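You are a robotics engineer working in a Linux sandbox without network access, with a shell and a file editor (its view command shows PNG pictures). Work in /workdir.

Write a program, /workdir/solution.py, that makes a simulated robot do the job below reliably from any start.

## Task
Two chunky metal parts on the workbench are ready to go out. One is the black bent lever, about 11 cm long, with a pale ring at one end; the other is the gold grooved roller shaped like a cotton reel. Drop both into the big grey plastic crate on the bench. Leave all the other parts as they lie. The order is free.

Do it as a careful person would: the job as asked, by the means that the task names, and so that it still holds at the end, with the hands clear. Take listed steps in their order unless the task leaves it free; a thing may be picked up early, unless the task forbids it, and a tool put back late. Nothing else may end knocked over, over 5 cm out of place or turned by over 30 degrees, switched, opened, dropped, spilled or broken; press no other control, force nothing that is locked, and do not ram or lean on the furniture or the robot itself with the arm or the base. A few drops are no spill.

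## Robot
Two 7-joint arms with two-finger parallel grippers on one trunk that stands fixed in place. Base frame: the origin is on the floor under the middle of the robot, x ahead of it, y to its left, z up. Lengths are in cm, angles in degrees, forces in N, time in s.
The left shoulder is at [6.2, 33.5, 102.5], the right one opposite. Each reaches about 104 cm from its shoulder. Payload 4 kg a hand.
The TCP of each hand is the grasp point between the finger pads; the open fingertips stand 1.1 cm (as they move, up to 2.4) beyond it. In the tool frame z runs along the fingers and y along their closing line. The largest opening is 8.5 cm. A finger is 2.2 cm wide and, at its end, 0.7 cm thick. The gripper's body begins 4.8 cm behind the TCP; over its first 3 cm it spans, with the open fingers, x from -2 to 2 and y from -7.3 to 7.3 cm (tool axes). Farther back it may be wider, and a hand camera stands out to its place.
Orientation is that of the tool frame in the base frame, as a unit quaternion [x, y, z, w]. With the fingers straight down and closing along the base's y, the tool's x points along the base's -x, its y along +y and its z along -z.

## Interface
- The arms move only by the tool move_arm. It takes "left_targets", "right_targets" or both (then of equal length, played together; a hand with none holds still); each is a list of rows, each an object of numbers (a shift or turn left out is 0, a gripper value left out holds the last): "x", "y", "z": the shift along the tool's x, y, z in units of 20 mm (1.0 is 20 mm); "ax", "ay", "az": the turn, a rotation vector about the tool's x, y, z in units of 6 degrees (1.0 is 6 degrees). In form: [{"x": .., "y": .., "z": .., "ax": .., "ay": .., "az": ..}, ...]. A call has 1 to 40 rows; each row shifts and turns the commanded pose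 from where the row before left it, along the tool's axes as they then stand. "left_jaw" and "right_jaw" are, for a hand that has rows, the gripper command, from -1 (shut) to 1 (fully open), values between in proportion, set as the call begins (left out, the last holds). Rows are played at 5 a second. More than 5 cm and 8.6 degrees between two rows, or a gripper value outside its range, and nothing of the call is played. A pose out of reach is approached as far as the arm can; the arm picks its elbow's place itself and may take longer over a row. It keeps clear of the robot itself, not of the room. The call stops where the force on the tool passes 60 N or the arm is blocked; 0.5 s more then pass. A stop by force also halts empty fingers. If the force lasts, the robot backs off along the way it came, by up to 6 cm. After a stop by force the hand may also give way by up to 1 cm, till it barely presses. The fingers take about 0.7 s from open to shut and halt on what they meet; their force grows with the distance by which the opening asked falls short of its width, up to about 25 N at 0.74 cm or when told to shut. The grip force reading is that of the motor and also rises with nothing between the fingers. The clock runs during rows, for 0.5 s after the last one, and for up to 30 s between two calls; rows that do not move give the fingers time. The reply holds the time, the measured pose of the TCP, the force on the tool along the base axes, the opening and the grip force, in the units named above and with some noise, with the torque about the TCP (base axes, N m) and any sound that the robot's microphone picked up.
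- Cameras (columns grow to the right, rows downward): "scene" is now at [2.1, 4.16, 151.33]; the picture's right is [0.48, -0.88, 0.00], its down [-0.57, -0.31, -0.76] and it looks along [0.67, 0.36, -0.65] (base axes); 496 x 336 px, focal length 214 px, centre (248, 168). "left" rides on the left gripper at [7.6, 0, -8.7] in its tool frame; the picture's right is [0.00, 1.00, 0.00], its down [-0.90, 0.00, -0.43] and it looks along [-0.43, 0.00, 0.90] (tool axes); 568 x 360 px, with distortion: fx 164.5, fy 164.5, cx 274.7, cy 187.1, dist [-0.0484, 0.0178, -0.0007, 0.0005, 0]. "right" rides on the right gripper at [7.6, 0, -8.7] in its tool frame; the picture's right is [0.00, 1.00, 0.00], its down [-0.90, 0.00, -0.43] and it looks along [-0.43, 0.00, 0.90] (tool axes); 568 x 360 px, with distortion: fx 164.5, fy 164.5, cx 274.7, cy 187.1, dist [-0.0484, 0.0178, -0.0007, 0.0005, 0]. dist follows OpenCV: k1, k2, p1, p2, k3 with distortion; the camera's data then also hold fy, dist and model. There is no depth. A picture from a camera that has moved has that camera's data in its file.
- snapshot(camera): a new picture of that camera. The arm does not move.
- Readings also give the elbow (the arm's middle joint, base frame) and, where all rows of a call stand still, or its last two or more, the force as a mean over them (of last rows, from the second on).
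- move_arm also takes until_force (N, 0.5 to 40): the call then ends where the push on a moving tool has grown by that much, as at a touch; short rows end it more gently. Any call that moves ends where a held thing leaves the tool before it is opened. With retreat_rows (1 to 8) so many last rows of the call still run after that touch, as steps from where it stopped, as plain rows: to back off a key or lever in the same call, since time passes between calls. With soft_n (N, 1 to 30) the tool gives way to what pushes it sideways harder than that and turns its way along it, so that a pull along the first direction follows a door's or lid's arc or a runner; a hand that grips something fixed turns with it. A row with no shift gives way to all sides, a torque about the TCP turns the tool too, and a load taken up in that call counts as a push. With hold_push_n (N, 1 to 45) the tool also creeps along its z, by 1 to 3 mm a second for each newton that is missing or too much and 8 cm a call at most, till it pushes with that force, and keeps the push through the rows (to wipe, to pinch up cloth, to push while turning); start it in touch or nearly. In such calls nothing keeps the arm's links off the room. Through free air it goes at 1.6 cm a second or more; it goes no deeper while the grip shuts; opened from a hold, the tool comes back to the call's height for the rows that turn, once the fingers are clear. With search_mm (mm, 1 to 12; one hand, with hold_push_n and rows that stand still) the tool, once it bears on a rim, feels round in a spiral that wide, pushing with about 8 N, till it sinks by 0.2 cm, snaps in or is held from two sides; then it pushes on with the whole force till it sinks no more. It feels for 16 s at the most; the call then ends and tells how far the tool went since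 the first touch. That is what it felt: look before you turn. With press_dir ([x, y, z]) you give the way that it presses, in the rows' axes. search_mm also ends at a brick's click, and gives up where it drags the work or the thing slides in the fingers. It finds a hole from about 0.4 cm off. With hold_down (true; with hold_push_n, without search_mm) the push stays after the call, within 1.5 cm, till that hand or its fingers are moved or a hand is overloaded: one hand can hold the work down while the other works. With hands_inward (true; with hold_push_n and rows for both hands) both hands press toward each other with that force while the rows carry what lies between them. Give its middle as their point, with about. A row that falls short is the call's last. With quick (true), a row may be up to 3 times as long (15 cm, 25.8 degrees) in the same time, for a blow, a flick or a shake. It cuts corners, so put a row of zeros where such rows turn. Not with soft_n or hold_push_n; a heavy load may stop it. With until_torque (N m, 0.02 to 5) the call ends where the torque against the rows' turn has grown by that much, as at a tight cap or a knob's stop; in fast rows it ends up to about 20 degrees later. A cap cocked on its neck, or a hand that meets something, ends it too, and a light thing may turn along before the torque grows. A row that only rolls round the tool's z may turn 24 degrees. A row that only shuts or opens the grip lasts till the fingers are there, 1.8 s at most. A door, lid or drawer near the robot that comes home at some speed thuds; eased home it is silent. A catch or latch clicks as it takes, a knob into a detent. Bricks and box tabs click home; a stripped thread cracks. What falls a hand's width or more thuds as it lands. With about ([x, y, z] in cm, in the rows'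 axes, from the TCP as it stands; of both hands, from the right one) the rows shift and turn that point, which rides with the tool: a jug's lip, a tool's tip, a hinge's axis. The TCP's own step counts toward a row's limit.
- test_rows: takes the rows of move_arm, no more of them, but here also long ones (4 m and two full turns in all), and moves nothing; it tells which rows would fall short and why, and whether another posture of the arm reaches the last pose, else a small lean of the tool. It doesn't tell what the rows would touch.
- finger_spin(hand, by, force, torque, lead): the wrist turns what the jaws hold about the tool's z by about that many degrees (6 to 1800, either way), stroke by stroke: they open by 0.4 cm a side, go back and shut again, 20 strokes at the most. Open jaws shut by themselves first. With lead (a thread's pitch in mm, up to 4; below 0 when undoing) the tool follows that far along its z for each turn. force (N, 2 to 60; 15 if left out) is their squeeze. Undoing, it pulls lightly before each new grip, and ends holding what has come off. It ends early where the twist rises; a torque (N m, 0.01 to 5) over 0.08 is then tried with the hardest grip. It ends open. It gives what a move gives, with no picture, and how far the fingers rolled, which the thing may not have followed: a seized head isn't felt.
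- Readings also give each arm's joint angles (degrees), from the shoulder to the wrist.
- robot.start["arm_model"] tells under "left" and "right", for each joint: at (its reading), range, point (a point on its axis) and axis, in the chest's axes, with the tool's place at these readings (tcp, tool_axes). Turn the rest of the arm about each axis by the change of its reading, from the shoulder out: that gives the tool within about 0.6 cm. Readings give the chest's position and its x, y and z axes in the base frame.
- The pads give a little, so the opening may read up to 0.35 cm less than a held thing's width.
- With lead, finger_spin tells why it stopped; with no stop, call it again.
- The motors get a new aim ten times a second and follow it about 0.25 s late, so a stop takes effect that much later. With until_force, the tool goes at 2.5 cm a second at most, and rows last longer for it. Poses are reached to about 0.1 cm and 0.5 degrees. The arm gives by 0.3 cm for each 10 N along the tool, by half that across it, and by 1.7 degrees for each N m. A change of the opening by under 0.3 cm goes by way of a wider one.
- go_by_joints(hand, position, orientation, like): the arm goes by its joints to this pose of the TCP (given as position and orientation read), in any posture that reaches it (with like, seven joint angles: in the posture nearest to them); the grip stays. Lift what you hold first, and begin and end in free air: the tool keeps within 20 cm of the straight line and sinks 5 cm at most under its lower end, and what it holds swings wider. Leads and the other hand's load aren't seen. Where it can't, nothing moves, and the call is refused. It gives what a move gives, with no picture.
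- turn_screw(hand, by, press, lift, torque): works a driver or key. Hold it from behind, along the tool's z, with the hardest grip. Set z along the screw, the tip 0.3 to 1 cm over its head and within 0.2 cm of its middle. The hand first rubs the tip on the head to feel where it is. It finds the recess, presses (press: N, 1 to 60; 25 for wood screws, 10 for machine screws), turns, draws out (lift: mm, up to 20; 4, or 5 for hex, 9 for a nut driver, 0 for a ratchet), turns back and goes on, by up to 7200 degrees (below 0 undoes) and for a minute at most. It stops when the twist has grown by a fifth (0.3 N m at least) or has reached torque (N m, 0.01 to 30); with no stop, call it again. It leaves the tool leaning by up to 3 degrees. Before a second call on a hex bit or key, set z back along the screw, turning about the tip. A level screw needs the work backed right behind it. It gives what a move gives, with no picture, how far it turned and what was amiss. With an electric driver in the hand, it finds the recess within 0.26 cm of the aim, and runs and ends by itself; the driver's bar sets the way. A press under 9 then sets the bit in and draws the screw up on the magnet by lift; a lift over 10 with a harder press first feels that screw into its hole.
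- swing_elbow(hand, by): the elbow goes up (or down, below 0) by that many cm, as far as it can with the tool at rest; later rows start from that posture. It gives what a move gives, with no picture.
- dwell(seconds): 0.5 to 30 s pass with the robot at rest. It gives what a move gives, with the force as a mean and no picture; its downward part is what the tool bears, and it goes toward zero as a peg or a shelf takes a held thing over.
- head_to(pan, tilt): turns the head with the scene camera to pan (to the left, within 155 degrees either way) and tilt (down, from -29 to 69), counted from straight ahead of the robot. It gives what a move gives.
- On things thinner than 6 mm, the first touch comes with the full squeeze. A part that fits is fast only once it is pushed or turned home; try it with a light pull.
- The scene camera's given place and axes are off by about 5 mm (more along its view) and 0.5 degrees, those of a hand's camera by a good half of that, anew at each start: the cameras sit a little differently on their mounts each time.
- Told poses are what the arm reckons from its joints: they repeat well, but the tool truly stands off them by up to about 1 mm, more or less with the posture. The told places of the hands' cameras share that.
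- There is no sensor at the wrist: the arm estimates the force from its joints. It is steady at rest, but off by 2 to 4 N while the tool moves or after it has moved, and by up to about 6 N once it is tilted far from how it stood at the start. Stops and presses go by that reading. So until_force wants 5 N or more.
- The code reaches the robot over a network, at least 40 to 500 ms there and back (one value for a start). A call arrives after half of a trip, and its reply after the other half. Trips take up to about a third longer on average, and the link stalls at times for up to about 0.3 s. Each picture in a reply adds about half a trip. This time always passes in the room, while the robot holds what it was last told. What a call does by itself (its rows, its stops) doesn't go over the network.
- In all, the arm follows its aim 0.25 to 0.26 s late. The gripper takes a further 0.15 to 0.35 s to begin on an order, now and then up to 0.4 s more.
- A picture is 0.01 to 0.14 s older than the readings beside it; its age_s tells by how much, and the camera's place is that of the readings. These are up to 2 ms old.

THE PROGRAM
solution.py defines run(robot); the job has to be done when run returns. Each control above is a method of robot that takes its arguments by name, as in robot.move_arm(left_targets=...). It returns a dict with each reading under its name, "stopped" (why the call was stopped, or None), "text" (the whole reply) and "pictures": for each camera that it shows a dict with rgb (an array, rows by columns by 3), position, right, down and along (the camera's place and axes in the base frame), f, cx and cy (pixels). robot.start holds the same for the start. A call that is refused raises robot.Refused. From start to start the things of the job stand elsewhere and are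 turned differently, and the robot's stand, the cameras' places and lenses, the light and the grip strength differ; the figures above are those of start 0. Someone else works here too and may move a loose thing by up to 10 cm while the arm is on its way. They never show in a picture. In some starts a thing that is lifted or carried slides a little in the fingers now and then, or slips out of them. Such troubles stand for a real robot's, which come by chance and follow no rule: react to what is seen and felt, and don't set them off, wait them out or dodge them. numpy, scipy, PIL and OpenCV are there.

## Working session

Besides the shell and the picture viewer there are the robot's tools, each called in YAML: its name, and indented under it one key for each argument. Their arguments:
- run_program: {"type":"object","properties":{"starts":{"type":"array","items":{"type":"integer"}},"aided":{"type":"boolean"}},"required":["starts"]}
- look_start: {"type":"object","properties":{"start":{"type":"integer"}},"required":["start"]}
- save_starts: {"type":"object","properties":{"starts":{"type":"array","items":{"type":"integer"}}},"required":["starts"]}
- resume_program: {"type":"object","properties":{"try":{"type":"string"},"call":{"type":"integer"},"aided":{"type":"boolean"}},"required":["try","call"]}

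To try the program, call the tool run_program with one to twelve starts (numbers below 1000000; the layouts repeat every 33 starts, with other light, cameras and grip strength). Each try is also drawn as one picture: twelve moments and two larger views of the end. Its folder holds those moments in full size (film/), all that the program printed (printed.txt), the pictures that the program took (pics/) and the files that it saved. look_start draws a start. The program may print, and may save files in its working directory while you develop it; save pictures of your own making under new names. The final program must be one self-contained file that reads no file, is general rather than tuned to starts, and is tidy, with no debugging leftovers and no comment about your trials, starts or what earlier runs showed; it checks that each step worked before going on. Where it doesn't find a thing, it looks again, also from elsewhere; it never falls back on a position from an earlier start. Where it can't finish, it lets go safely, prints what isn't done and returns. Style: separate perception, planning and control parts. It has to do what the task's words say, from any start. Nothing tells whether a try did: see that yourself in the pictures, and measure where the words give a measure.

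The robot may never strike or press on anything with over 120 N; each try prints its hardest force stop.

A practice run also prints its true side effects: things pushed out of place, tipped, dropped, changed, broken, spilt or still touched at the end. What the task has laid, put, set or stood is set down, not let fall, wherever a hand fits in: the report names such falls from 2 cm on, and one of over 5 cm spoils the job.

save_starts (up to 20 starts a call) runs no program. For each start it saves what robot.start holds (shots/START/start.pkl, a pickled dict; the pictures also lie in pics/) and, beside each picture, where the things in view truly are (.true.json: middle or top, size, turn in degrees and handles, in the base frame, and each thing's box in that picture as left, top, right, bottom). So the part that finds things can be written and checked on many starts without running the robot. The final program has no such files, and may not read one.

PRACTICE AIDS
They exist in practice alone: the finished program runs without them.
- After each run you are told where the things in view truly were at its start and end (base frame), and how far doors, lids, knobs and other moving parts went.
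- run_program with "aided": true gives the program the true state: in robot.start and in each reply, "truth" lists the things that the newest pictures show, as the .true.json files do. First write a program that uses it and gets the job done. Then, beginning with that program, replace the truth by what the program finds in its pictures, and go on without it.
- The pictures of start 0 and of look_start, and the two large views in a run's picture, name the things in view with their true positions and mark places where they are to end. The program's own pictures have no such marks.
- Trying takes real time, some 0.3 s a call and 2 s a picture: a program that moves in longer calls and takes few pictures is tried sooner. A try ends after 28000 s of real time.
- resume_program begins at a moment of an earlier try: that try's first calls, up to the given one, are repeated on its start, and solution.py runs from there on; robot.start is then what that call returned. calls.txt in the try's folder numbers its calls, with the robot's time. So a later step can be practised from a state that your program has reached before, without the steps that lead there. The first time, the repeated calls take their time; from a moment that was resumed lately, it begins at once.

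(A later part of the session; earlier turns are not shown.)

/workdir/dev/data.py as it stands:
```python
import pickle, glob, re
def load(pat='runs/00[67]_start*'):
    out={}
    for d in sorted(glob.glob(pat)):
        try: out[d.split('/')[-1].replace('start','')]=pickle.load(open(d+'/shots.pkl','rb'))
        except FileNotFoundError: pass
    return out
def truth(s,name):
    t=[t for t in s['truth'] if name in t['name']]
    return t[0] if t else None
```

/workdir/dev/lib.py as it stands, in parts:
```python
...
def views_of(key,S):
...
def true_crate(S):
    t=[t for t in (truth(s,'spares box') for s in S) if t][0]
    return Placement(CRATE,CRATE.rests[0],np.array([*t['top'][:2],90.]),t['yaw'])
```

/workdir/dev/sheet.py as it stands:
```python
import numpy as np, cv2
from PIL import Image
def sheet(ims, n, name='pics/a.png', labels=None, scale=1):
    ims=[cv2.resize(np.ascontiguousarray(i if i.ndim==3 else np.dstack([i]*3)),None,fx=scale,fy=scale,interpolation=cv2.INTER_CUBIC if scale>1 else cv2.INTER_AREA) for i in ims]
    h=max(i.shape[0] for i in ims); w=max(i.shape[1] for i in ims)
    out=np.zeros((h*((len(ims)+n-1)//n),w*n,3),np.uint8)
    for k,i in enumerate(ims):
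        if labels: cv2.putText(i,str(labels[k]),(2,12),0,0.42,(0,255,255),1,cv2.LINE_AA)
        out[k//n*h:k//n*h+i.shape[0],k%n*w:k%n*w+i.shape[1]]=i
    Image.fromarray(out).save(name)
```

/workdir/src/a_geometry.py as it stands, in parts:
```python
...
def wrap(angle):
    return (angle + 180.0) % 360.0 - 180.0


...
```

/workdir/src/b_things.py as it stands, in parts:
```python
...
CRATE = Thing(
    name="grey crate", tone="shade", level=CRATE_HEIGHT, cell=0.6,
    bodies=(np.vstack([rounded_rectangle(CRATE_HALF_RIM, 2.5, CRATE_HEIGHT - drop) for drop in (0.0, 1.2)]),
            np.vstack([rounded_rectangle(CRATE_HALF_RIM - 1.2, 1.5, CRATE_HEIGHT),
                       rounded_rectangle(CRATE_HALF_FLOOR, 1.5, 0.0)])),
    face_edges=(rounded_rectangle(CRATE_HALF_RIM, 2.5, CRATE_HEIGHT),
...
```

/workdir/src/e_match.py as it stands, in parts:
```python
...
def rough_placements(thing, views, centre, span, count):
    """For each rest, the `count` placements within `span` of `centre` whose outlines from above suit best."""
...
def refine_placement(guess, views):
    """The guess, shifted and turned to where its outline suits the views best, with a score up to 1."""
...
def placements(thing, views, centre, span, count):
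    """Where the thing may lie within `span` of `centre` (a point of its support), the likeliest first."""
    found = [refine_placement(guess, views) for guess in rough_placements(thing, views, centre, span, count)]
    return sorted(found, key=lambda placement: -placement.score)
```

```bash
cd /workdir && head -120 runs/009_start66/log.txt | cut -c1-230
```

```text
   0.9    move_arm left [32.4, 19.1, 127.1] open 8.51 F [-0.0, -0.0, 0.0] J [25, 2, -3, 62, 0, 115, 152]  
   0.9 snap 0 left
  10.0    go_by_joints left [30.6, 62.6, 128.6] open 8.51 F [1.0, 0.0, -1.0] J [-50, -5, 0, 72, 0, 88, 1]  
  10.0 snap 1 left
  10.0 measure_mount_error -> [-0.1, -0.02, 0.15] (0.1s)
  11.6    move_arm right [35.7, -11.9, 127.1] open 8.51 F [-0.0, 0.0, 0.0] J [30, 12, -7, 51, 2, 117, 143]  
  11.6 snap 2 right
  20.3    go_by_joints right [30.7, -62.6, 128.5] open 8.51 F [1.0, 1.0, 0.0] J [-52, -5, -1, 72, 0, 88, 1]  
  20.3 snap 3 right
  20.3 measure_mount_error -> [0.2, -0.04, 0.06] (0.1s)
  22.2    head_to right [30.7, -62.6, 128.5] open 8.51 F [1.0, 0.0, 1.0] J [-52, -5, -1, 72, 0, 88, 1]  
  22.2 snap 4 scene
  22.2    refine <grey crate [52.87, 28.95, 90.0] yaw 269 r0 s0.72>
  22.2    refine <grey crate [47.62, 24.15, 90.0] yaw 179 r0 s0.39>
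  22.2    refine <grey crate [47.74, 33.51, 90.0] yaw 179 r0 s0.34>
  22.2 littered_spots -> [[75.37, -9.55, 90.0], [42.37, 78.45, 90.0]] (0.3s)
  22.2 plan_survey -> [right, [<[55.9, -16.3, 110.8] h19 l28>, <[61.5, -14.3, 110.8] h19 l28>, <[59.6, -8.7, 110.8] h19 l28>]] (0.1s)
  24.5    move_arm right [30.7, -62.6, 128.5] open 8.51 F [1.0, 1.0, 1.0] J [-52, -5, -1, 72, 0, 88, 1]  
  28.6    move_arm right [52.8, -17.6, 117.1] open 8.51 F [-1.0, 1.0, -0.0] J [-16, 7, -39, 84, 6, 62, -4]  
  29.9    move_arm right [55.9, -16.2, 110.8] open 8.51 F [-1.0, 0.0, 1.0] J [-14, 14, -41, 90, 14, 52, -11]  
  29.9 snap 5 right
  31.6    move_arm right [61.5, -14.4, 110.7] open 8.51 F [-1.0, 0.0, 1.0] J [-7, 22, -38, 79, 20, 56, -14]  
  31.6 snap 6 right
  34.1    move_arm right [59.6, -8.6, 110.8] open 8.51 F [-2.0, 0.0, -1.0] J [2, 22, -36, 79, 23, 57, -22]  
  34.1 snap 7 right
  34.1 bench_height -> 89.95 (0.0s)
  34.1 sightings -> [<black lever [76.68, -2.95, 89.95] yaw 1 r-15 s0.84>, <black lever [83.69, -16.07, 89.95] yaw 9 r100 s0.47>, <black lever [83.3, -16.56, 89.95] yaw 7 r74 s0.45>] (2.0s)
  34.1 sightings -> [<gold roller [63.81, -8.55, 89.95] yaw 0 r0 s0.77>, <gold roller [85.39, -2.06, 89.95] yaw 30 r90 s0.45>, <gold roller [86.01, -1.56, 89.95] yaw 0 r0 s0.44>] (0.3s)
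  34.1 sightings -> [<black lever [76.68, -2.95, 89.95] yaw 1 r-15 s0.84>, <black lever [83.69, -16.07, 89.95] yaw 9 r100 s0.47>, <black lever [83.3, -16.56, 89.95] yaw 7 r74 s0.45>] (1.9s)
  34.1 find -> <black lever [76.68, -2.95, 89.95] yaw 1 r-15 s0.84> (1.9s)
  34.1 plan_grasp -> <right <[76.2, -2.8, 92.5] h-6 l18> w2.61> (0.1s)
  34.1    gaps tall 4.25 small 0.28 crowd 0.63
  42.9    move_arm right [56.5, -9.7, 116.9] open 8.51 F [0.0, -0.0, -1.0] J [0, 17, -37, 74, 19, 65, -19]  
  45.8    move_arm right [68.9, -2.0, 117.0] open 3.99 F [0.0, 0.0, 0.0] J [29, 45, -24, 25, 38, 91, -41]  
  47.8    move_arm right [74.6, -2.6, 98.7] open 3.99 F [-1.0, 1.0, -0.0] J [23, 59, -24, 25, 32, 83, -39]  
  47.8 snap 8 right
  47.8    refine <black lever [76.6, -2.95, 89.95] yaw 0 r-15 s0.69>
  47.8 check_place -> [-0.08, 0.0, 0.0] (0.0s)
  51.1    move_arm right [76.2, -2.8, 94.2] open 3.99 F [0.0, -1.0, 0.0] J [22, 63, -26, 28, 34, 78, -40]  
  53.4    move_arm right [76.2, -2.8, 92.5] open 3.99 F [0.0, -1.0, 2.0] J [21, 63, -26, 30, 34, 76, -41] stopped in row 7 (right hand): the force on the tool changed by as much as was asked; the commanded pose now lies on the row
  55.2    move_arm right [76.1, -2.7, 92.7] open 3.99 F [-1.0, 1.0, 0.0] J [22, 63, -25, 30, 34, 76, -41]  
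  55.2 touch_down -> -0.06 (0.0s)
  55.2 snap 9 right
  55.2    refine <black lever [76.71, -3.03, 89.95] yaw 0 r-15 s0.44>
  55.2 check_place -> [0.11, -0.08, 0.0] (0.0s)
  57.4    move_arm right [76.2, -2.6, 92.8] open 2.36 F [-0.0, 2.0, 2.0] J [22, 63, -25, 29, 34, 76, -41]  
  59.2    move_arm right [74.6, -2.7, 98.7] open 2.36 F [-1.0, -1.0, -2.0] J [23, 60, -25, 25, 33, 84, -39]  
  59.2 pick -> None (0.1s)
  59.2 plan_release -> <[55.5, 26.0, 93.0] h50 l20> (0.1s)
  61.2    move_arm right [68.7, -2.1, 116.9] open 2.36 F [-1.0, 2.0, -1.0] J [29, 45, -22, 25, 35, 91, -40]  
  64.4    move_arm right [51.3, 20.9, 116.8] open 2.36 F [0.0, 0.0, -2.0] J [42, 45, -37, 25, 31, 89, -7]  
  64.4 snap 10 right
  64.4    refine <grey crate [54.01, 29.07, 89.95] yaw 270 r0 s0.57>
  64.4 carry -> <[55.5, 26.0, 93.0] h50 l20> (0.2s)
  67.3    move_arm right [55.6, 25.9, 98.6] open 2.36 F [0.0, 0.0, -1.0] J [42, 59, -36, 30, 33, 76, -9]  
  71.5    move_arm right [55.5, 25.9, 93.2] open 2.36 F [-0.0, -0.0, 0.0] J [40, 60, -34, 39, 34, 67, -12] stopped in row 17 (right hand): the force on the tool changed by as much as was asked; the commanded pose now lies on the r
  72.6    move_arm right [55.4, 26.1, 93.4] open 2.36 F [-1.0, -1.0, -1.0] J [41, 60, -34, 38, 34, 68, -12]  
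  72.6 touch_down -> 0.26 (0.0s)
  74.0    move_arm right [55.4, 26.0, 93.4] open 5.05 F [1.0, 1.0, 1.0] J [41, 60, -34, 38, 34, 68, -12]  
  75.6    move_arm right [54.4, 24.7, 99.6] open 5.05 F [0.0, 0.0, 0.0] J [41, 56, -35, 35, 32, 75, -10]  
  75.6 put -> None (0.2s)
  75.6 plan_survey -> [right, [<[42.3, 10.1, 116.7] h50 l28>, <[46.2, 14.7, 116.7] h50 l28>, <[41.5, 18.6, 116.7] h50 l28>]] (0.1s)
  77.7    move_arm right [50.3, 20.0, 116.9] open 5.05 F [0.0, -1.0, -1.0] J [43, 46, -34, 22, 29, 93, -6]  
  79.6    move_arm right [42.3, 10.0, 117.0] open 8.51 F [0.0, 0.0, 0.0] J [20, 19, -44, 73, 19, 66, -13]  
  80.6    move_arm right [42.4, 10.1, 116.7] open 8.51 F [-1.0, 0.0, 0.0] J [20, 19, -44, 73, 19, 65, -12]  
  80.6 snap 11 right
  82.4    move_arm right [46.2, 14.8, 116.8] open 8.51 F [0.0, -1.0, 0.0] J [28, 28, -41, 60, 24, 70, -13]  
  82.4 snap 12 right
  84.2    move_arm right [41.5, 18.6, 116.7] open 8.51 F [0.0, 0.0, 0.0] J [36, 28, -39, 60, 27, 70, -21]  
  84.2 snap 13 right
  84.2 sightings -> [<black lever [55.85, 26.64, 90.35] yaw 54 r-15 s0.89>, <black lever [55.58, 26.8, 90.35] yaw 227 r-168 s0.73>, <black lever [55.55, 27.0, 90.35] yaw 227 r-134 s0.65>] (1.9s)
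  84.2 find -> <black lever [55.85, 26.64, 90.35] yaw 54 r-15 s0.89> (3.8s)
  84.2 plan_survey -> [right, [<[44.9, -16.8, 110.7] h23 l28>, <[50.4, -14.4, 110.7] h23 l28>, <[48.0, -8.9, 110.7] h23 l28>]] (0.1s)
  89.2    move_arm right [41.4, 18.4, 116.9] open 8.51 F [0.0, -1.0, 1.0] J [36, 28, -39, 60, 27, 71, -21]  
  92.2    move_arm right [41.8, -18.0, 117.1] open 8.51 F [-0.0, -0.0, -1.0] J [-5, -10, -21, 98, -8, 63, 9]  
  93.5    move_arm right [44.9, -16.8, 110.6] open 8.51 F [1.0, 0.0, 0.0] J [-4, -4, -24, 105, -4, 51, 6]  
  93.5 snap 14 right
  96.0    move_arm right [50.3, -14.4, 110.8] open 8.51 F [-1.0, 1.0, -0.0] J [-2, 5, -26, 97, 3, 50, -2]  
  96.0 snap 15 right
  97.9    move_arm right [48.0, -8.8, 110.6] open 8.51 F [-1.0, 1.0, -1.0] J [6, 6, -29, 97, 11, 51, -16]  
  97.9 snap 16 right
  97.9 sightings -> [<gold roller [63.85, -8.54, 89.95] yaw 0 r0 s0.85>, <gold roller [85.14, -1.93, 89.95] yaw 28 r90 s0.53>, <gold roller [86.07, -1.44, 89.95] yaw 0 r0 s0.43>] (0.3s)
  97.9 find -> <gold roller [63.85, -8.54, 89.95] yaw 0 r0 s0.85> (2.3s)
  97.9 plan_grasp -> <right <[63.7, -8.6, 92.5] h20 l9> w2.69> (0.0s)
  97.9    gaps tall 12.05 small 4.60 crowd 0.00
 102.5    move_arm right [45.0, -10.2, 117.0] open 8.51 F [0.0, -0.0, 0.0] J [4, 0, -28, 91, 4, 62, -10]  
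 104.3    move_arm right [60.3, -9.8, 116.9] open 4.1 F [0.0, -0.0, 1.0] J [16, 38, -24, 33, 17, 102, -9]  
 106.3    move_arm right [62.9, -9.0, 98.9] open 4.1 F [-0.0, 1.0, -1.0] J [11, 41, -25, 62, 18, 72, -14]  
 106.3 snap 17 right
 106.3    refine <gold roller [63.74, -8.69, 89.95] yaw 0 r0 s0.93>
 106.3 check_place -> [-0.11, -0.15, 0.0] (0.1s)
 109.6    move_arm right [63.6, -8.8, 94.0] open 4.1 F [-1.0, 0.0, 1.0] J [12, 44, -24, 66, 19, 65, -15]  
 111.8    move_arm right [63.5, -8.8, 92.4] open 4.1 F [0.0, -0.0, 2.0] J [11, 44, -25, 68, 21, 63, -16] stopped in row 6 (right hand): the force on the tool changed by as much as was asked; the commanded pose now lies on the row'
 112.8    move_arm right [63.5, -8.8, 92.6] open 4.1 F [-1.0, -1.0, 2.0] J [11, 44, -25, 68, 21, 63, -16]  
 112.8 touch_down -> -0.07 (0.0s)
 112.8 snap 18 right
 112.8    refine <gold roller [63.14, -8.5, 89.95] yaw 0 r0 s0.08>
 112.8 check_place RAISED it is no longer where it was
 115.0    move_arm right [62.8, -9.0, 99.1] open 4.1 F [0.0, 0.0, -0.0] J [11, 40, -26, 62, 19, 72, -14]  
 115.0 pick RAISED it is no longer where it was
 115.0 plan_survey -> [right, [<[44.9, -16.7, 110.7] h23 l28>, <[50.4, -14.4, 110.7] h23 l28>, <[48.0, -8.8, 110.7] h23 l28>]] (0.1s)
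 116.9    move_arm right [60.1, -10.1, 117.0] open 4.1 F [-1.0, 0.0, -0.0] J [15, 37, -24, 34, 17, 102, -9]  
 119.1    move_arm right [41.8, -17.9, 116.9] open 8.51 F [-0.0, 0.0, -0.0] J [-12, -10, -26, 98, -10, 63, 10]  
 120.5    move_arm right [44.9, -16.7, 110.7] open 8.47 F [-0.0, -0.0, 0.0] J [-11, -4, -30, 105, -5, 51, 6]  
 120.5 snap 19 right
 123.0    move_arm right [50.4, -14.4, 110.8] open 8.47 F [0.0, -1.0, 1.0] J [-8, 6, -33, 97, 5, 51, -3]  
 123.0 snap 20 right
 125.4    move_arm right [48.1, -8.9, 110.6] open 8.47 F [1.0, -0.0, -0.0] J [1, 6, -35, 97, 12, 51, -17]  
 125.4 snap 21 right
 125.4 sightings -> [<gold roller [60.51, -2.71, 89.95] yaw 0 r0 s0.86>, <gold roller [60.19, -2.99, 89.95] yaw 312 r90 s0.52>, <gold roller [85.41, -1.95, 89.95] yaw 37 r90 s0.49>] (0.3s)
 125.4 find -> <gold roller [60.51, -2.71, 89.95] yaw 0 r0 s0.86> (2.6s)
 125.4 plan_grasp -> <right <[60.3, -2.8, 92.5] h30 l9> w2.70> (0.1s)
 125.4    gaps tall 5.47 small 7.46 crowd 0.00
 129.6    move_arm right [45.0, -10.3, 117.0] open 8.47 F [-1.0, -0.0, 1.0] J [-2, 0, -34, 91, 5, 61, -10]  
 131.4    move_arm right [57.2, -4.6, 116.9] open 4.14 F [1.0, -0.0, 1.0] J [19, 38, -32, 34, 22, 103, -8]  
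 133.2    move_arm right [59.6, -3.3, 98.9] open 4.14 F [1.0, -0.0, 2.0] J [14, 41, -32, 63, 23, 72, -13]  
 133.2 snap 22 right
 133.2    refine <gold roller [60.47, -2.86, 89.95] yaw 0 r0 s0.94>
 133.2 check_place -> [-0.04, -0.15, 0.0] (0.1s)
 137.5    move_arm right [60.3, -3.0, 93.9] open 4.14 F [2.0, 1.0, 2.0] J [14, 44, -31, 67, 24, 65, -14]  
```

View /workdir/runs/009_start66/film.png

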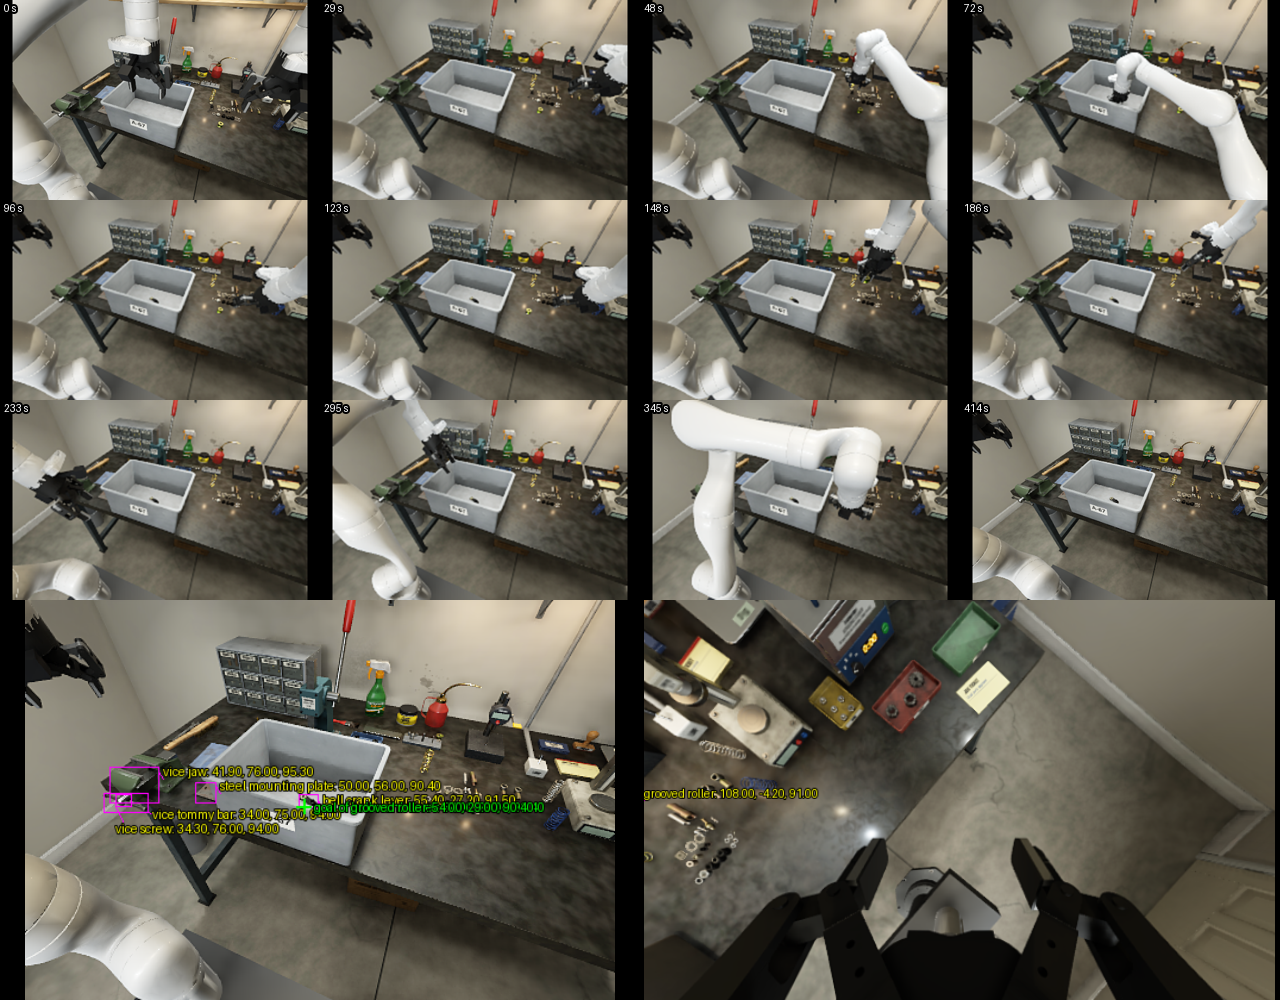

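```bash
cd /workdir && sed -n 121,215p runs/009_start66/log.txt | grep -v snap | cut -c1-190
```

```text
 139.8    move_arm right [60.2, -2.9, 92.4] open 4.14 F [-0.0, -0.0, 2.0] J [13, 45, -32, 68, 26, 64, -16] stopped in row 6 (right hand): the force on the tool changed by as much as was aske
 140.8    move_arm right [60.3, -3.0, 92.6] open 4.14 F [-1.0, 0.0, 0.0] J [13, 45, -32, 68, 26, 64, -15]  
 140.8 touch_down -> -0.10 (0.0s)
 140.8    refine <gold roller [60.47, -2.9, 89.95] yaw 0 r0 s0.90>
 140.8 check_place -> [0.0, -0.04, 0.0] (0.1s)
 142.9    move_arm right [60.3, -3.0, 92.6] open 2.62 F [-0.0, 1.0, -1.0] J [13, 45, -32, 68, 26, 64, -15]  
 145.5    move_arm right [59.6, -3.3, 98.8] open 2.62 F [-1.0, -1.0, -2.0] J [13, 42, -33, 63, 23, 72, -13]  
 145.5 pick -> None (0.1s)
 145.5 plan_release -> <[56.5, 38.3, 92.9] h55 l35> (0.3s)
 147.7    move_arm right [57.1, -4.7, 117.0] open 2.62 F [-1.0, 1.0, -0.0] J [19, 38, -32, 34, 21, 102, -7]  
 148.7    move_arm right [57.0, -4.6, 117.0] open 0.0 F [-1.0, 0.0, 0.0] J [19, 37, -31, 35, 21, 102, -7] stopped in row 1 (right hand): the held thing left the tool; the commanded pose is n
 148.7 carry RAISED stopped in row 1 (right hand): the held thing left the tool; the commanded pose is now the measured one
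 148.7 put RAISED stopped in row 1 (right hand): the held thing left the tool; the commanded pose is now the measured one
 148.7 plan_survey -> [right, [<[39.1, -14.8, 110.7] h30 l28>, <[44.3, -11.8, 110.7] h30 l28>, <[41.4, -6.6, 110.7] h30 l28>]] (0.1s)
 149.8    move_arm right [57.1, -4.7, 117.0] open 0.0 F [-0.0, -0.0, 0.0] J [19, 37, -31, 35, 21, 102, -7]  
 152.2    move_arm right [36.2, -16.5, 116.9] open 8.51 F [-1.0, 1.0, 0.0] J [-9, -18, -23, 103, -15, 66, 18]  
 153.4    move_arm right [39.2, -14.8, 110.7] open 8.51 F [0.0, -2.0, 0.0] J [-9, -11, -29, 110, -12, 53, 14]  
 155.9    move_arm right [44.4, -11.9, 110.7] open 8.51 F [-0.0, -2.0, -1.0] J [-9, -1, -36, 103, -3, 50, 4]  
 158.7    move_arm right [41.3, -6.6, 110.8] open 8.51 F [-0.0, 0.0, 1.0] J [-3, -1, -42, 102, 5, 50, -11]  
 158.7 sightings -> [<gold roller [85.59, -1.65, 89.95] yaw 247 r90 s0.50>, <gold roller [86.95, -1.61, 89.95] yaw 343 r90 s0.45>, <gold roller [78.03, -9.96, 89.95] yaw 0 r0 s0.22>] (0.2s)
 158.7 plan_survey -> [right, [<[37.4, 7.1, 116.7] h18 l28>, <[43.1, 8.9, 116.7] h18 l28>, <[41.3, 14.7, 116.7] h18 l28>]] (0.1s)
 161.6    move_arm right [38.4, -8.2, 116.9] open 8.51 F [-0.0, -1.0, -1.0] J [-4, -8, -37, 96, -4, 62, -3]  
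 163.6    move_arm right [37.3, 7.2, 116.8] open 8.51 F [-0.0, -1.0, -2.0] J [28, 18, -51, 76, 38, 79, -62]  
 164.6    move_arm right [37.4, 7.0, 116.8] open 8.51 F [-1.0, 0.0, -0.0] J [27, 17, -51, 77, 38, 78, -61]  
 167.1    move_arm right [43.1, 8.9, 116.8] open 8.51 F [0.0, 0.0, -0.0] J [29, 24, -49, 69, 41, 79, -57]  
 168.9    move_arm right [41.3, 14.7, 116.6] open 8.51 F [-0.0, -1.0, -0.0] J [40, 30, -48, 59, 46, 85, -61]  
 168.9 sightings -> [<gold roller [57.36, 30.16, 90.35] yaw 0 r0 s0.35>, <gold roller [56.84, 28.93, 90.35] yaw 70 r90 s0.25>, <gold roller [71.15, -6.29, 89.95] yaw 0 r0 s0.23>] (0.2s)
 168.9 plan_survey -> [right, [<[61.0, -4.6, 110.7] h61 l28>, <[63.9, 0.6, 110.7] h61 l28>, <[69.2, -2.3, 110.7] h61 l28>]] (0.1s)
 171.9    move_arm right [41.1, 14.6, 117.0] open 8.51 F [-1.0, 0.0, 1.0] J [40, 30, -48, 59, 46, 86, -61]  
 175.1    move_arm right [59.4, -7.4, 116.9] open 8.51 F [-1.0, -1.0, 0.0] J [-16, 38, -72, 59, 28, 77, 19]  
 177.8    swing_elbow right [59.3, -7.4, 116.9] open 8.51 F [0.0, -0.0, -1.0] J [1, 26, -26, 60, -6, 74, 38]  
 179.7    move_arm right [61.1, -4.7, 110.7] open 8.51 F [0.0, 0.0, -2.0] J [4, 29, -26, 66, -4, 65, 38]  
 181.4    move_arm right [63.9, 0.5, 110.7] open 8.51 F [0.0, -1.0, 0.0] J [12, 36, -24, 54, -1, 69, 33]  
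 183.1    move_arm right [69.1, -2.2, 110.7] open 8.51 F [-1.0, -1.0, -0.0] J [10, 43, -24, 42, -1, 75, 37]  
 183.1 sightings -> [<gold roller [80.55, 22.65, 89.95] yaw 335 r90 s0.49>, <gold roller [84.56, -1.28, 89.95] yaw 176 r90 s0.45>, <gold roller [85.66, -1.41, 89.95] yaw 0 r0 s0.45>] (0.2s)
 183.1 plan_survey -> [left, [<[50.3, 31.3, 110.7] h-105 l28>, <[48.7, 25.5, 110.7] h-105 l28>, <[54.6, 24.0, 110.7] h-105 l28>]] (0.1s)
 186.0    move_arm right [67.6, -5.2, 117.0] open 8.51 F [-1.0, -1.0, 1.0] J [8, 40, -24, 35, -2, 84, 37]  
 191.2    move_arm right [30.7, -62.6, 128.7] open 8.51 F [0.0, 2.0, -0.0] J [-34, -5, 14, 72, 2, 88, -1]  
 192.2    move_arm left [30.6, 62.6, 128.5] open 8.51 F [1.0, -0.0, -1.0] J [-50, -5, 1, 72, 0, 88, 1]  
 198.8    move_arm left [51.1, 34.5, 117.0] open 8.51 F [-2.0, 2.0, 1.0] J [-23, 29, -12, 52, -20, 111, 112]  
 200.0    move_arm left [50.3, 31.3, 110.7] open 8.51 F [-0.0, 2.0, -0.0] J [-22, 26, -12, 68, -20, 98, 114]  
 201.8    move_arm left [48.7, 25.5, 110.8] open 8.51 F [-1.0, 2.0, 0.0] J [-17, 23, -14, 74, -21, 93, 109]  
 203.5    move_arm left [54.6, 24.1, 110.6] open 8.51 F [-2.0, 2.0, -1.0] J [-13, 31, -14, 61, -20, 96, 104]  
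 203.5 sightings -> [<gold roller [57.31, 30.09, 90.35] yaw 0 r0 s0.34>, <gold roller [55.46, 26.47, 90.35] yaw 0 r0 s0.34>, <gold roller [57.05, 29.95, 90.35] yaw 147 r90 s0.19>] (0.2s)
 203.5 plan_survey -> [left, [<[31.2, -12.5, 110.7] h-61 l28>, <[34.1, -17.8, 110.7] h-61 l28>, <[39.3, -14.9, 110.7] h-61 l28>]] (0.1s)
 206.5    move_arm left [55.4, 27.4, 117.0] open 8.51 F [-1.0, 2.0, 0.0] J [-15, 34, -14, 45, -20, 110, 101]  
 209.8    move_arm left [29.4, -9.5, 117.0] open 8.51 F [-1.0, 2.0, 0.0] J [43, 4, -19, 86, 1, 62, 0]  
 211.1    move_arm left [31.2, -12.5, 110.7] open 8.51 F [-0.0, 1.0, -0.0] J [44, 10, -19, 91, 5, 51, -3]  
 212.8    move_arm left [34.2, -17.8, 110.8] open 8.51 F [-1.0, 1.0, -2.0] J [48, 18, -19, 81, 9, 54, -6]  
 214.6    move_arm left [39.3, -14.8, 110.7] open 8.51 F [-1.0, 1.0, -1.0] J [39, 19, -19, 80, 4, 54, 4]  
 214.6 sightings -> [<gold roller [51.14, -37.34, 89.95] yaw 0 r0 s0.20>, <gold roller [42.09, -34.43, 89.95] yaw 126 r90 s0.16>, <gold roller [50.73, -37.65, 89.95] yaw 191 r90 s0.13>] (0.2
 214.6 plan_survey -> [left, [<[65.2, -16.8, 110.4] h-40 l40>, <[69.7, -20.7, 110.4] h-40 l40>, <[73.6, -16.1, 110.4] h-40 l40>]] (0.1s)
 217.5    move_arm left [37.7, -11.8, 116.9] open 8.51 F [-0.0, 1.0, -0.0] J [38, 14, -20, 76, 2, 63, 5]  
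 219.5    move_arm left [61.1, -13.3, 117.0] open 8.51 F [-1.0, 0.0, -0.0] J [34, 30, -10, 57, 7, 53, -3]  
 221.1    move_arm left [65.1, -16.7, 110.4] open 8.51 F [-1.0, 1.0, -0.0] J [36, 38, -9, 55, 8, 47, -4]  
 223.0    move_arm left [69.7, -20.8, 110.4] open 8.51 F [-0.0, 1.0, -1.0] J [38, 51, -9, 30, 8, 59, -2]  
 224.8    move_arm left [73.6, -16.1, 110.5] open 8.51 F [-1.0, 0.0, -0.0] J [32, 52, -11, 28, 6, 61, 4]  
 224.8 sightings -> [<gold roller [86.25, -1.61, 89.95] yaw 0 r0 s0.50>, <gold roller [86.08, -1.92, 89.95] yaw 38 r90 s0.43>, <gold roller [83.49, -30.76, 89.95] yaw 0 r0 s0.30>] (0.2s)
 224.8 plan_survey -> [left, [<[24.5, 33.8, 110.7] h-53 l28>, <[28.2, 29.0, 110.7] h-53 l28>, <[23.4, 25.4, 110.7] h-53 l28>]] (0.1s)
 228.1    move_arm left [69.6, -12.6, 116.9] open 8.51 F [0.0, 1.0, 1.0] J [30, 42, -11, 37, 6, 62, 4]  
 233.1    move_arm left [22.4, 36.3, 116.9] open 8.51 F [-1.0, -0.0, 0.0] J [-5, -28, 28, 107, -15, 94, 82]  
 235.0    swing_elbow left [22.4, 36.3, 116.9] open 8.51 F [-0.0, 1.0, 0.0] J [-28, -23, 19, 107, -21, 99, 95]  
 236.2    move_arm left [24.5, 33.8, 110.7] open 8.51 F [0.0, -0.0, -0.0] J [-28, -23, 14, 119, -23, 86, 95]  
 238.1    move_arm left [28.2, 29.0, 110.8] open 8.51 F [-1.0, 1.0, -0.0] J [-26, -23, 2, 118, -27, 80, 84]  
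 240.7    move_arm left [23.3, 25.3, 110.7] open 8.51 F [2.0, 2.0, -0.0] J [-27, -32, -1, 122, -28, 85, 80]  
 240.7 sightings -> [<gold roller [55.31, 26.19, 90.35] yaw 0 r0 s0.25>, <gold roller [56.91, 30.65, 90.35] yaw 0 r0 s0.19>, <gold roller [39.39, -7.91, 89.95] yaw 0 r0 s0.18>] (0.2s)
 240.7 plan_survey -> [left, [<[26.4, 9.1, 110.7] h0 l28>, <[32.4, 9.2, 110.7] h0 l28>, <[32.4, 15.2, 110.7] h0 l28>]] (0.1s)
 243.6    move_arm left [21.3, 27.9, 116.9] open 8.51 F [-0.0, 0.0, -1.0] J [-26, -32, 6, 111, -25, 97, 80]  
 247.6    move_arm left [23.1, 9.0, 117.0] open 8.51 F [0.0, 2.0, -1.0] J [-39, -48, -42, 98, -29, 90, -8]  
 251.3    swing_elbow left [23.2, 9.0, 117.0] open 8.51 F [1.0, -1.0, -0.0] J [29, -13, -39, 98, 18, 82, -70]  
 252.5    move_arm left [26.3, 9.1, 110.7] open 8.51 F [0.0, -0.0, 1.0] J [27, -10, -39, 108, 21, 70, -73]  
 254.2    move_arm left [32.5, 9.3, 110.7] open 8.51 F [0.0, 0.0, -0.0] J [24, -6, -34, 106, 23, 65, -66]  
```

```bash
cd /workdir && for d in runs/00[4-7]*; do grep -H -B3 "left the tool" $d/log.txt | cut -c1-175; grep -H -A1 "^lost" $d/printed.txt | cut -c1-200; done 2>/dev/null
```

```text
runs/006_start4/log.txt-right [ 68.8 -15.6  91.8] 20 10 err [-0.   -0.04  0.5 ] t 88.7 J3 -27.6 dE [ 2.1 -6.7 -1.2] open 4.45 stopped in row 19 (right hand): the force on the 
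runs/006_start4/log.txt-right [ 68.8 -15.6  92.5] 20 10 err [-0.02 -0.01 -0.03] t 89.8 J3 -27.6 dE [ 2.4 -6.6 -1.6] open 4.45 None []
runs/006_start4/log.txt-grip 2.65 32.8 [1.4, 0.1, 1.2]
runs/006_start4/log.txt:right [ 68.  -15.9  99. ] 20 10 err [-0.11  0.05  0.01] t 95.0 J3 -28.1 dE [ 2.  -6.  -1.2] open 0.0 stopped in row 6 (right hand): the held thing left
runs/006_start4/printed.txt:lost stopped in row 6 (right hand): the held thing left the tool; the commanded pose is now the measured one [67.85, -15.83, 99.06]
runs/006_start4/printed.txt-{'name': 'grooved roller', 'centre': [68.2, -14.6, 91.0], 'size': [2.7, 2.7, 2.1], 'yaw': 118.0, 'tilt': 0, 'foot_top_z': [90.0, 92.1]}
runs/007_start25/log.txt-right [ 80.7 -27.9  99. ] 0 16 err [-0.07  0.05 -0.13] t 75.4 J3 -1.9 dE [ 0.1 -0.5 -0.4] open 2.65 None []
runs/007_start25/log.txt-{'name': 'grooved roller', 'centre': [81.1, -27.9, 97.3], 'size': [2.7, 2.7, 2.1], 'yaw': 167.0, 'tilt': 1, 'foot_top_z': [96.2, 98.4]}
runs/007_start25/log.txt-PUT Pose(position=array([58.65973011, 17.66810797, 93.27394516]), heading=np.float64(44.28589974487584), lean=15) 6.043211806188276
runs/007_start25/log.txt:right [ 53.9  13.  118. ] 44 19 err [ 4.56 -8.75  0.02] t 79.7 J3 -9.6 dE [ 0.1 -7.1  3.5] open 0.0 stopped in row 16 (right hand): the held thing lef
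runs/007_start25/printed.txt:lost stopped in row 16 (right hand): the held thing left the tool; the commanded pose is now the measured one [58.48, 4.29, 118.02]
runs/007_start25/printed.txt-{'name': 'grooved roller', 'centre': [66.5, -5.7, 91.0], 'size': [2.7, 2.7, 2.1], 'yaw': 133.0, 'tilt': 180, 'foot_top_z': [90.0, 92.1]}
runs/007_start31/log.txt-left [78.4 -2.5 98.6] -8 28 err [-0.13 -0.07 -0.69] t 51.9 J3 -3.6 dE [ 0.6  0.8 -0.1] open 2.35 None []
runs/007_start31/log.txt-{'name': 'bell crank lever', 'centre': [79.6, -2.0, 96.3], 'size': [3.6, 10.6, 2.8], 'yaw': -92.0, 'tilt': 17, 'foot_top_z': [94.3, 98.2]}
runs/007_start31/log.txt-PUT Pose(position=array([61.34040114, 21.1477596 , 93.31282954]), heading=np.float64(-12.626619073849424), lean=25) 4.4994110191877015
runs/007_start31/log.txt:left [ 50.1  23.7 118. ] -13 25 err [ 15.04 -20.09   0.28] t 55.7 J3 -3.9 dE [ 18.6 -10.8  -6.2] open 0.0 stopped in row 9 (left hand): the held thing
runs/007_start31/printed.txt:lost stopped in row 9 (left hand): the held thing left the tool; the commanded pose is now the measured one [65.15, 3.57, 118.28]
runs/007_start31/printed.txt-{'name': 'bell crank lever', 'centre': [71.0, -3.5, 91.9], 'size': [3.6, 10.6, 2.8], 'yaw': -34.0, 'tilt': 42, 'foot_top_z': [88.0, 95.8]}
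runs/007_start8/printed.txt:lost None [51.23, -62.24, 98.94]
runs/007_start8/printed.txt-{'name': 'bell crank lever', 'centre': [51.2, -60.9, 91.1], 'size': [3.6, 10.6, 2.8], 'yaw': -127.0, 'tilt': 15, 'foot_top_z': [89.1, 93.0]}
```

```bash
cd /workdir && sed -n 216,400p runs/009_start66/log.txt | grep -v "snap\|sightings" | cut -c1-150 | grep -B8 -A6 -m1 RAISED; tail -12 runs/009_start66/log.txt | cut -c1-150;  grep -v "snap\|move_arm" runs/009_start71/log.txt | cut -c1-170 | sed -n 8,60p
```

```text
 322.6    move_arm left [64.0, 29.6, 117.0] open 8.51 F [-1.0, 1.0, 0.0] J [145, -35, 141, 53, -13, 87, 71]  
 324.4    swing_elbow left [64.0, 29.6, 117.1] open 8.51 F [-1.0, 1.0, -1.0] J [154, -32, 161, 52, -25, 90, 78]  
 325.4    move_arm left [64.1, 29.1, 116.4] open 8.51 F [-2.0, 2.0, 1.0] J [154, -32, 160, 54, -25, 88, 78]  
 327.1    move_arm left [66.4, 23.5, 116.4] open 8.51 F [-1.0, 2.0, 1.0] J [156, -36, 147, 50, -14, 84, 67]  
 328.9    move_arm left [71.9, 25.7, 116.6] open 8.51 F [-1.0, 0.0, -0.0] J [160, -48, 140, 27, -3, 95, 63]  
 328.9 plan_survey -> [left, [<[63.9, -5.1, 110.7] h-34 l28>, <[68.9, -8.5, 110.7] h-34 l28>, <[72.2, -3.5, 110.7] h-34 l28>]] (0.1s)
 332.1    move_arm left [71.8, 25.9, 116.9] open 8.51 F [-0.0, -0.0, 0.0] J [160, -48, 140, 27, -3, 95, 63]  
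 335.8    move_arm left [62.1, -0.2, 117.0] open 8.51 F [-1.0, 1.0, -1.0] J [176, -45, 95, 57, 58, 83, -19]  
 335.8 find RAISED the arm fell short
 335.8 plan_survey -> [left, [<[36.9, -0.4, 110.7] h-12 l28>, <[42.7, -1.6, 110.7] h-12 l28>, <[41.5, -7.5, 110.7] h-12 l28>]] (0.1s)
 337.0    move_arm left [62.1, -0.2, 117.0] open 8.51 F [-0.0, 1.0, -0.0] J [176, -45, 95, 57, 58, 83, -19]  
 339.7    move_arm left [33.5, 0.4, 116.9] open 8.51 F [0.0, -0.0, -1.0] J [165, -14, 83, 91, 40, 82, -72]  
 341.0    swing_elbow left [33.6, 0.3, 116.9] open 8.51 F [0.0, 0.0, -1.0] J [162, -10, 85, 91, 36, 78, -67]  
 343.0    move_arm left [36.9, -0.4, 110.7] open 8.51 F [0.0, 0.0, -0.0] J [174, -15, 99, 98, 42, 70, -72]  
 345.0    move_arm left [41.3, -1.2, 110.7] open 8.51 F [-0.0, 0.0, 0.0] J [175, -28, 92, 93, 55, 79, -77]  
 396.8    move_arm left [35.3, 29.4, 117.1] open 8.51 F [0.0, -0.0, 0.0] J [111, -45, 29, 108, 49, 101, -65]  
 400.4    swing_elbow left [35.3, 29.4, 117.1] open 8.51 F [0.0, 1.0, 0.0] J [32, -24, 13, 108, 11, 69, -13]  
 402.2    move_arm left [35.4, 29.5, 116.7] open 8.51 F [1.0, -1.0, 1.0] J [32, -24, 13, 108, 11, 68, -12]  
 402.2 snap 71 left
 404.0    move_arm left [41.4, 28.7, 116.8] open 8.51 F [-1.0, 0.0, -1.0] J [33, -16, 18, 103, 9, 64, -8]  
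 404.0 snap 72 left
 405.8    move_arm left [42.1, 34.6, 116.6] open 8.51 F [0.0, -0.0, 0.0] J [32, -17, 29, 103, 6, 64, 4]  
 405.8 snap 73 left
 405.8 sightings -> [<black lever [55.78, 26.28, 90.35] yaw 52 r-15 s0.89>, <black lever [55.85, 26.68, 90.35] yaw 223 r-168 s0.67>, <black lever [55.
 405.8 find -> <black lever [55.78, 26.28, 90.35] yaw 52 r-15 s0.89> (4.3s)
 411.2    move_arm left [42.0, 34.6, 116.9] open 8.51 F [1.0, 0.0, -0.0] J [32, -17, 28, 103, 6, 64, 4]  
 414.2    move_arm left [30.5, 62.5, 128.7] open 8.51 F [2.0, -0.0, -0.0] J [11, -10, 46, 73, 13, 89, -11]  
  22.3    refine <grey crate [42.57, 34.12, 90.0] yaw 270 r0 s0.30>
  22.3 littered_spots -> [[78.2, -6.17, 90.0], [42.2, 83.83, 90.0]] (0.2s)
  22.3 plan_survey -> [left, [<[60.1, 3.8, 110.8] h-29 l28>, <[65.4, 0.9, 110.8] h-29 l28>, <[62.5, -4.4, 110.8] h-29 l28>]] (0.1s)
  30.7    swing_elbow left [57.5, 5.6, 117.4] open 8.52 F [2.0, 2.0, -1.0] J [8, 20, -30, 69, 13, 66, -8]  
  36.1 bench_height -> 89.98 (0.0s)
  36.1 sightings -> [<black lever [76.48, 1.99, 89.98] yaw -0 r-15 s0.86>, <black lever [76.84, 2.23, 89.98] yaw 175 r-134 s0.43>, <black lever [76.56, 2.68, 89.98] yaw 2
  36.1 sightings -> [<gold roller [92.74, -6.51, 89.98] yaw 0 r0 s0.90>, <gold roller [92.74, -6.51, 89.98] yaw 0 r0 s0.89>, <gold roller [85.66, 3.19, 89.98] yaw 0 r0 s0
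  36.1 sightings -> [<black lever [76.48, 1.99, 89.98] yaw -0 r-15 s0.86>, <black lever [76.84, 2.23, 89.98] yaw 175 r-134 s0.43>, <black lever [76.56, 2.68, 89.98] yaw 2
  36.1 find -> <black lever [76.48, 1.99, 89.98] yaw -0 r-15 s0.86> (2.1s)
  36.1 plan_grasp -> <left <[76.1, 2.2, 92.6] h-7 l18> w2.61> (0.1s)
  36.1    gaps tall 4.70 small 0.76 crowd 0.00
  47.2    refine <black lever [76.63, 2.1, 89.98] yaw -0 r-15 s0.62>
  47.2 check_place -> [0.15, 0.11, 0.0] (0.0s)
  53.6 touch_down -> -0.10 (0.0s)
  53.6    refine <black lever [76.73, 2.18, 89.98] yaw -1 r-15 s0.48>
  53.6 check_place -> [0.1, 0.08, 0.0] (0.0s)
  57.1 pick -> None (0.1s)
  57.1 plan_release -> <[57.5, 26.8, 93.0] h-7 l20> (0.1s)
  62.3    refine <grey crate [53.97, 33.88, 89.98] yaw 90 r0 s0.68>
  62.3 carry -> <[57.5, 26.8, 93.0] h-7 l20> (0.2s)
  69.9 touch_down -> 0.24 (0.0s)
  72.8 put -> None (0.2s)
  72.8 plan_survey -> [left, [<[37.0, 29.5, 116.7] h-7 l28>, <[43.0, 28.7, 116.7] h-7 l28>, <[43.7, 34.7, 116.7] h-7 l28>]] (0.1s)
  81.3 sightings -> [<black lever [57.87, 26.69, 90.38] yaw 358 r-15 s0.91>, <black lever [57.99, 26.72, 90.38] yaw 168 r-168 s0.62>, <black lever [58.27, 27.01, 90.38] y
  81.3 find -> <black lever [57.87, 26.69, 90.38] yaw 358 r-15 s0.91> (4.1s)
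  81.3 plan_survey -> [left, [<[76.2, 1.1, 110.4] h-25 l40>, <[81.6, -1.4, 110.4] h-25 l40>, <[84.2, 4.1, 110.4] h-25 l40>]] (0.1s)
  96.5 sightings -> [<gold roller [92.93, -6.41, 89.98] yaw 0 r0 s0.91>, <gold roller [85.86, 3.38, 89.98] yaw 0 r0 s0.39>, <gold roller [92.12, -5.87, 89.98] yaw 326 r90
  96.5 find -> <gold roller [92.93, -6.41, 89.98] yaw 0 r0 s0.91> (2.5s)
  96.5 plan_grasp -> <right <[92.1, -6.7, 92.5] h20 l39> w2.69> (0.5s)
  96.5    gaps tall 4.17 small 1.83 crowd 0.01
 113.7    swing_elbow right [74.6, -13.2, 117.0] open 4.13 F [2.0, -0.0, -2.0] J [4, 31, -22, 57, 13, 55, -2]  
 116.8    refine <gold roller [93.12, -6.41, 89.98] yaw 0 r0 s0.82>
 116.8 check_place -> [0.19, 0.0, 0.0] (0.0s)
 123.7 touch_down -> -0.05 (0.0s)
 123.7    refine <gold roller [93.08, -6.33, 89.98] yaw 0 r0 s0.89>
 123.7 check_place -> [-0.04, 0.08, 0.0] (0.1s)
 127.6 pick -> None (0.1s)
 127.6 plan_release -> <[56.5, 38.1, 92.9] h55 l35> (0.1s)
 133.3    refine <grey crate [54.09, 33.88, 89.98] yaw 90 r0 s0.70>
 133.3 carry -> <[56.5, 38.1, 92.9] h55 l35> (0.2s)
 139.9 touch_down -> 0.15 (0.0s)
 143.6 put -> None (0.2s)
 143.6 plan_survey -> [right, [<[44.6, 21.3, 116.7] h55 l28>, <[48.1, 26.2, 116.7] h55 l28>, <[43.2, 29.6, 116.7] h55 l28>]] (0.1s)
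 151.2 sightings -> [<gold roller [56.79, 38.65, 90.38] yaw 0 r0 s0.92>, <gold roller [56.69, 38.48, 90.38] yaw 143 r90 s0.66>, <gold roller [62.02, 27.66, 90.38] yaw 0 r
 151.2 find -> <gold roller [56.79, 38.65, 90.38] yaw 0 r0 s0.92> (1.7s)
 151.2 sightings -> [<gold roller [56.79, 38.65, 90.38] yaw 0 r0 s0.92>, <gold roller [56.69, 38.48, 90.38] yaw 143 r90 s0.66>, <gold roller [62.02, 27.66, 90.38] yaw 0 r
 151.2 find -> <gold roller [56.79, 38.65, 90.38] yaw 0 r0 s0.92> (0.2s)
 151.2 sightings -> [<black lever [58.08, 26.78, 90.38] yaw -2 r-15 s0.91>, <black lever [58.28, 26.74, 90.38] yaw 169 r-168 s0.62>, <black lever [58.37, 27.1, 90.38] yaw
 151.2 find -> <black lever [58.08, 26.78, 90.38] yaw -2 r-15 s0.91> (1.1s)
```

```bash
cd /workdir && cat > dev/t_crate3.py <<'E'
from lib import *
D=load('runs/007*')
for k,S in D.items():
    views_of(k,S); T=true_crate(S); v=S[0]['view']
    p=placements(CRATE,[v],np.array([55,0,90.]),70,3)[0]; V=[s['view'] for s in S if s['tag']=='survey']
    o=[refine_placement(p,V),refine_placement(p,V+[v])]
    print(k,[((q.foot-T.foot)[:2].round(1).tolist(),round(float(wrap(2*(q.yaw-T.yaw))/2),1),round(q.score,2)) for q in [p]+o])
E
python dev/t_crate3.py
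```

```text
007_11 [([-1.4, -0.2], -1.1, 0.72), ([-0.3, -0.0], 1.7, 0.14), ([-1.1, -0.2], 0.4, 0.51)]
007_13 [([-0.3, 0.4], -3.8, 0.52), ([1.1, 0.7], -5.5, 0.11), ([0.6, 0.5], -3.8, 0.4)]
007_17 [([-0.5, 0.6], -1.3, 0.6), ([1.1, 1.0], -3.5, 0.13), ([-0.4, 0.2], 1.1, 0.48)]
007_2 [([0.1, -0.3], -0.6, 0.73), ([0.1, -0.1], 0.9, 0.14), ([0.2, -0.2], 0.5, 0.59)]
007_25 [([1.1, 0.1], -0.1, 0.75), ([-1.0, -0.3], 4.7, 0.12), ([1.0, 0.1], -0.4, 0.54)]
007_3 [([0.5, 0.1], -0.0, 0.71), ([0.0, 0.2], 1.3, 0.13), ([0.5, 0.2], -0.0, 0.55)]
007_31 [([0.3, 0.7], -1.1, 0.64), ([0.3, 0.6], -1.1, 0.11), ([0.3, 0.7], -1.1, 0.5)]
007_5 [([-0.8, -0.1], 0.3, 0.64), ([0.3, 0.4], 0.3, 0.14), ([-0.6, 0.1], 1.8, 0.48)]
007_6 [([-1.3, 0.0], -0.9, 0.72), ([1.1, 0.6], -3.5, 0.12), ([-1.2, 0.0], -0.2, 0.5)]
007_7 [([-0.9, 0.2], -1.8, 0.61), ([0.3, 0.4], -1.4, 0.14), ([-0.8, 0.2], -0.9, 0.45)]
007_8 [([0.0, -0.5], -0.7, 0.72), ([0.1, -0.1], -0.7, 0.08), ([0.1, -0.5], -1.0, 0.52)]
007_9 [([-0.0, 0.7], 0.7, 0.76), ([0.4, 0.6], -0.2, 0.15), ([-0.0, 0.6], 0.9, 0.6)]
```

```bash
cd /workdir && cat > dev/t_crate3.py <<'E'
from lib import *
D=load('runs/007*'); ims=[]
for k,S in D.items():
    views_of(k,S); T=true_crate(S); v=S[0]['view']
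    o=rough_placements(CRATE,[v],np.array([55,0,90.]),70,1)
    for i in range(3): o.append(refine_placement(o[-1],[v]))
    o.append(refine_placement(T,[v]))
    print(k,[((q.foot-T.foot)[:2].round(1).tolist(),round(float(wrap(2*(q.yaw-T.yaw))/2),1),round(float(q.score),2)) for q in o])
E
python dev/t_crate3.py
```

```text
007_11 [([-1.6, -0.6], -2.0, 0.73), ([-1.4, -0.2], -1.1, 0.72), ([-1.4, -0.3], -1.1, 0.73), ([-1.4, -0.3], -1.1, 0.73), ([-1.1, -0.2], -0.5, 0.75)]
007_13 [([-0.2, -0.4], -2.0, 0.65), ([-0.3, 0.4], -3.8, 0.52), ([-0.3, 0.7], -5.3, 0.47), ([-0.1, 0.7], -5.5, 0.44), ([-0.1, 0.2], -3.1, 0.55)]
007_17 [([-0.6, 0.2], -1.9, 0.74), ([-0.5, 0.6], -1.3, 0.6), ([-0.5, 0.6], -1.3, 0.6), ([-0.5, 0.6], -1.3, 0.6), ([-0.5, 0.6], -1.1, 0.61)]
007_2 [([0.4, -0.2], -1.9, 0.69), ([0.1, -0.3], -0.6, 0.73), ([0.1, -0.3], -0.4, 0.75), ([0.1, -0.3], -0.4, 0.75), ([0.1, -0.3], -0.5, 0.75)]
007_25 [([0.8, 0.0], 2.1, 0.6), ([1.1, 0.1], -0.1, 0.75), ([1.1, 0.0], -0.1, 0.74), ([1.1, 0.1], -0.1, 0.73), ([1.0, 0.1], 0.0, 0.72)]
007_3 [([0.6, 0.0], -2.0, 0.65), ([0.5, 0.1], -0.0, 0.71), ([0.5, 0.2], 0.2, 0.71), ([0.5, 0.1], -0.0, 0.72), ([0.6, 0.1], -0.2, 0.68)]
007_31 [([0.2, 0.4], -2.0, 0.64), ([0.3, 0.7], -1.1, 0.64), ([0.3, 0.7], -1.1, 0.65), ([0.3, 0.7], -1.1, 0.65), ([0.3, 0.7], -1.1, 0.67)]
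007_5 [([-0.8, -0.4], 2.0, 0.72), ([-0.8, -0.1], 0.3, 0.64), ([-0.8, -0.1], 0.3, 0.64), ([-0.8, -0.1], 0.3, 0.64), ([-0.8, 0.0], 0.2, 0.62)]
007_6 [([-1.2, 0.0], -1.9, 0.75), ([-1.3, 0.0], -0.9, 0.72), ([-1.3, -0.1], -0.9, 0.73), ([-1.3, -0.1], -0.6, 0.73), ([-1.2, -0.2], -0.7, 0.75)]
007_7 [([-0.8, -0.4], -2.0, 0.75), ([-0.9, 0.2], -1.8, 0.61), ([-0.9, 0.2], -1.8, 0.62), ([-0.9, 0.2], -1.8, 0.62), ([-0.9, 0.1], -1.3, 0.65)]
007_8 [([-0.1, -0.5], -1.0, 0.7), ([0.0, -0.5], -0.7, 0.72), ([0.0, -0.5], -0.7, 0.73), ([0.0, -0.5], -0.7, 0.73), ([0.0, -0.6], -0.9, 0.72)]
007_9 [([0.1, 0.8], 0.1, 0.71), ([-0.0, 0.7], 0.7, 0.76), ([-0.0, 0.7], 0.7, 0.76), ([-0.0, 0.7], 0.7, 0.76), ([0.0, 0.7], 0.6, 0.76)]
```

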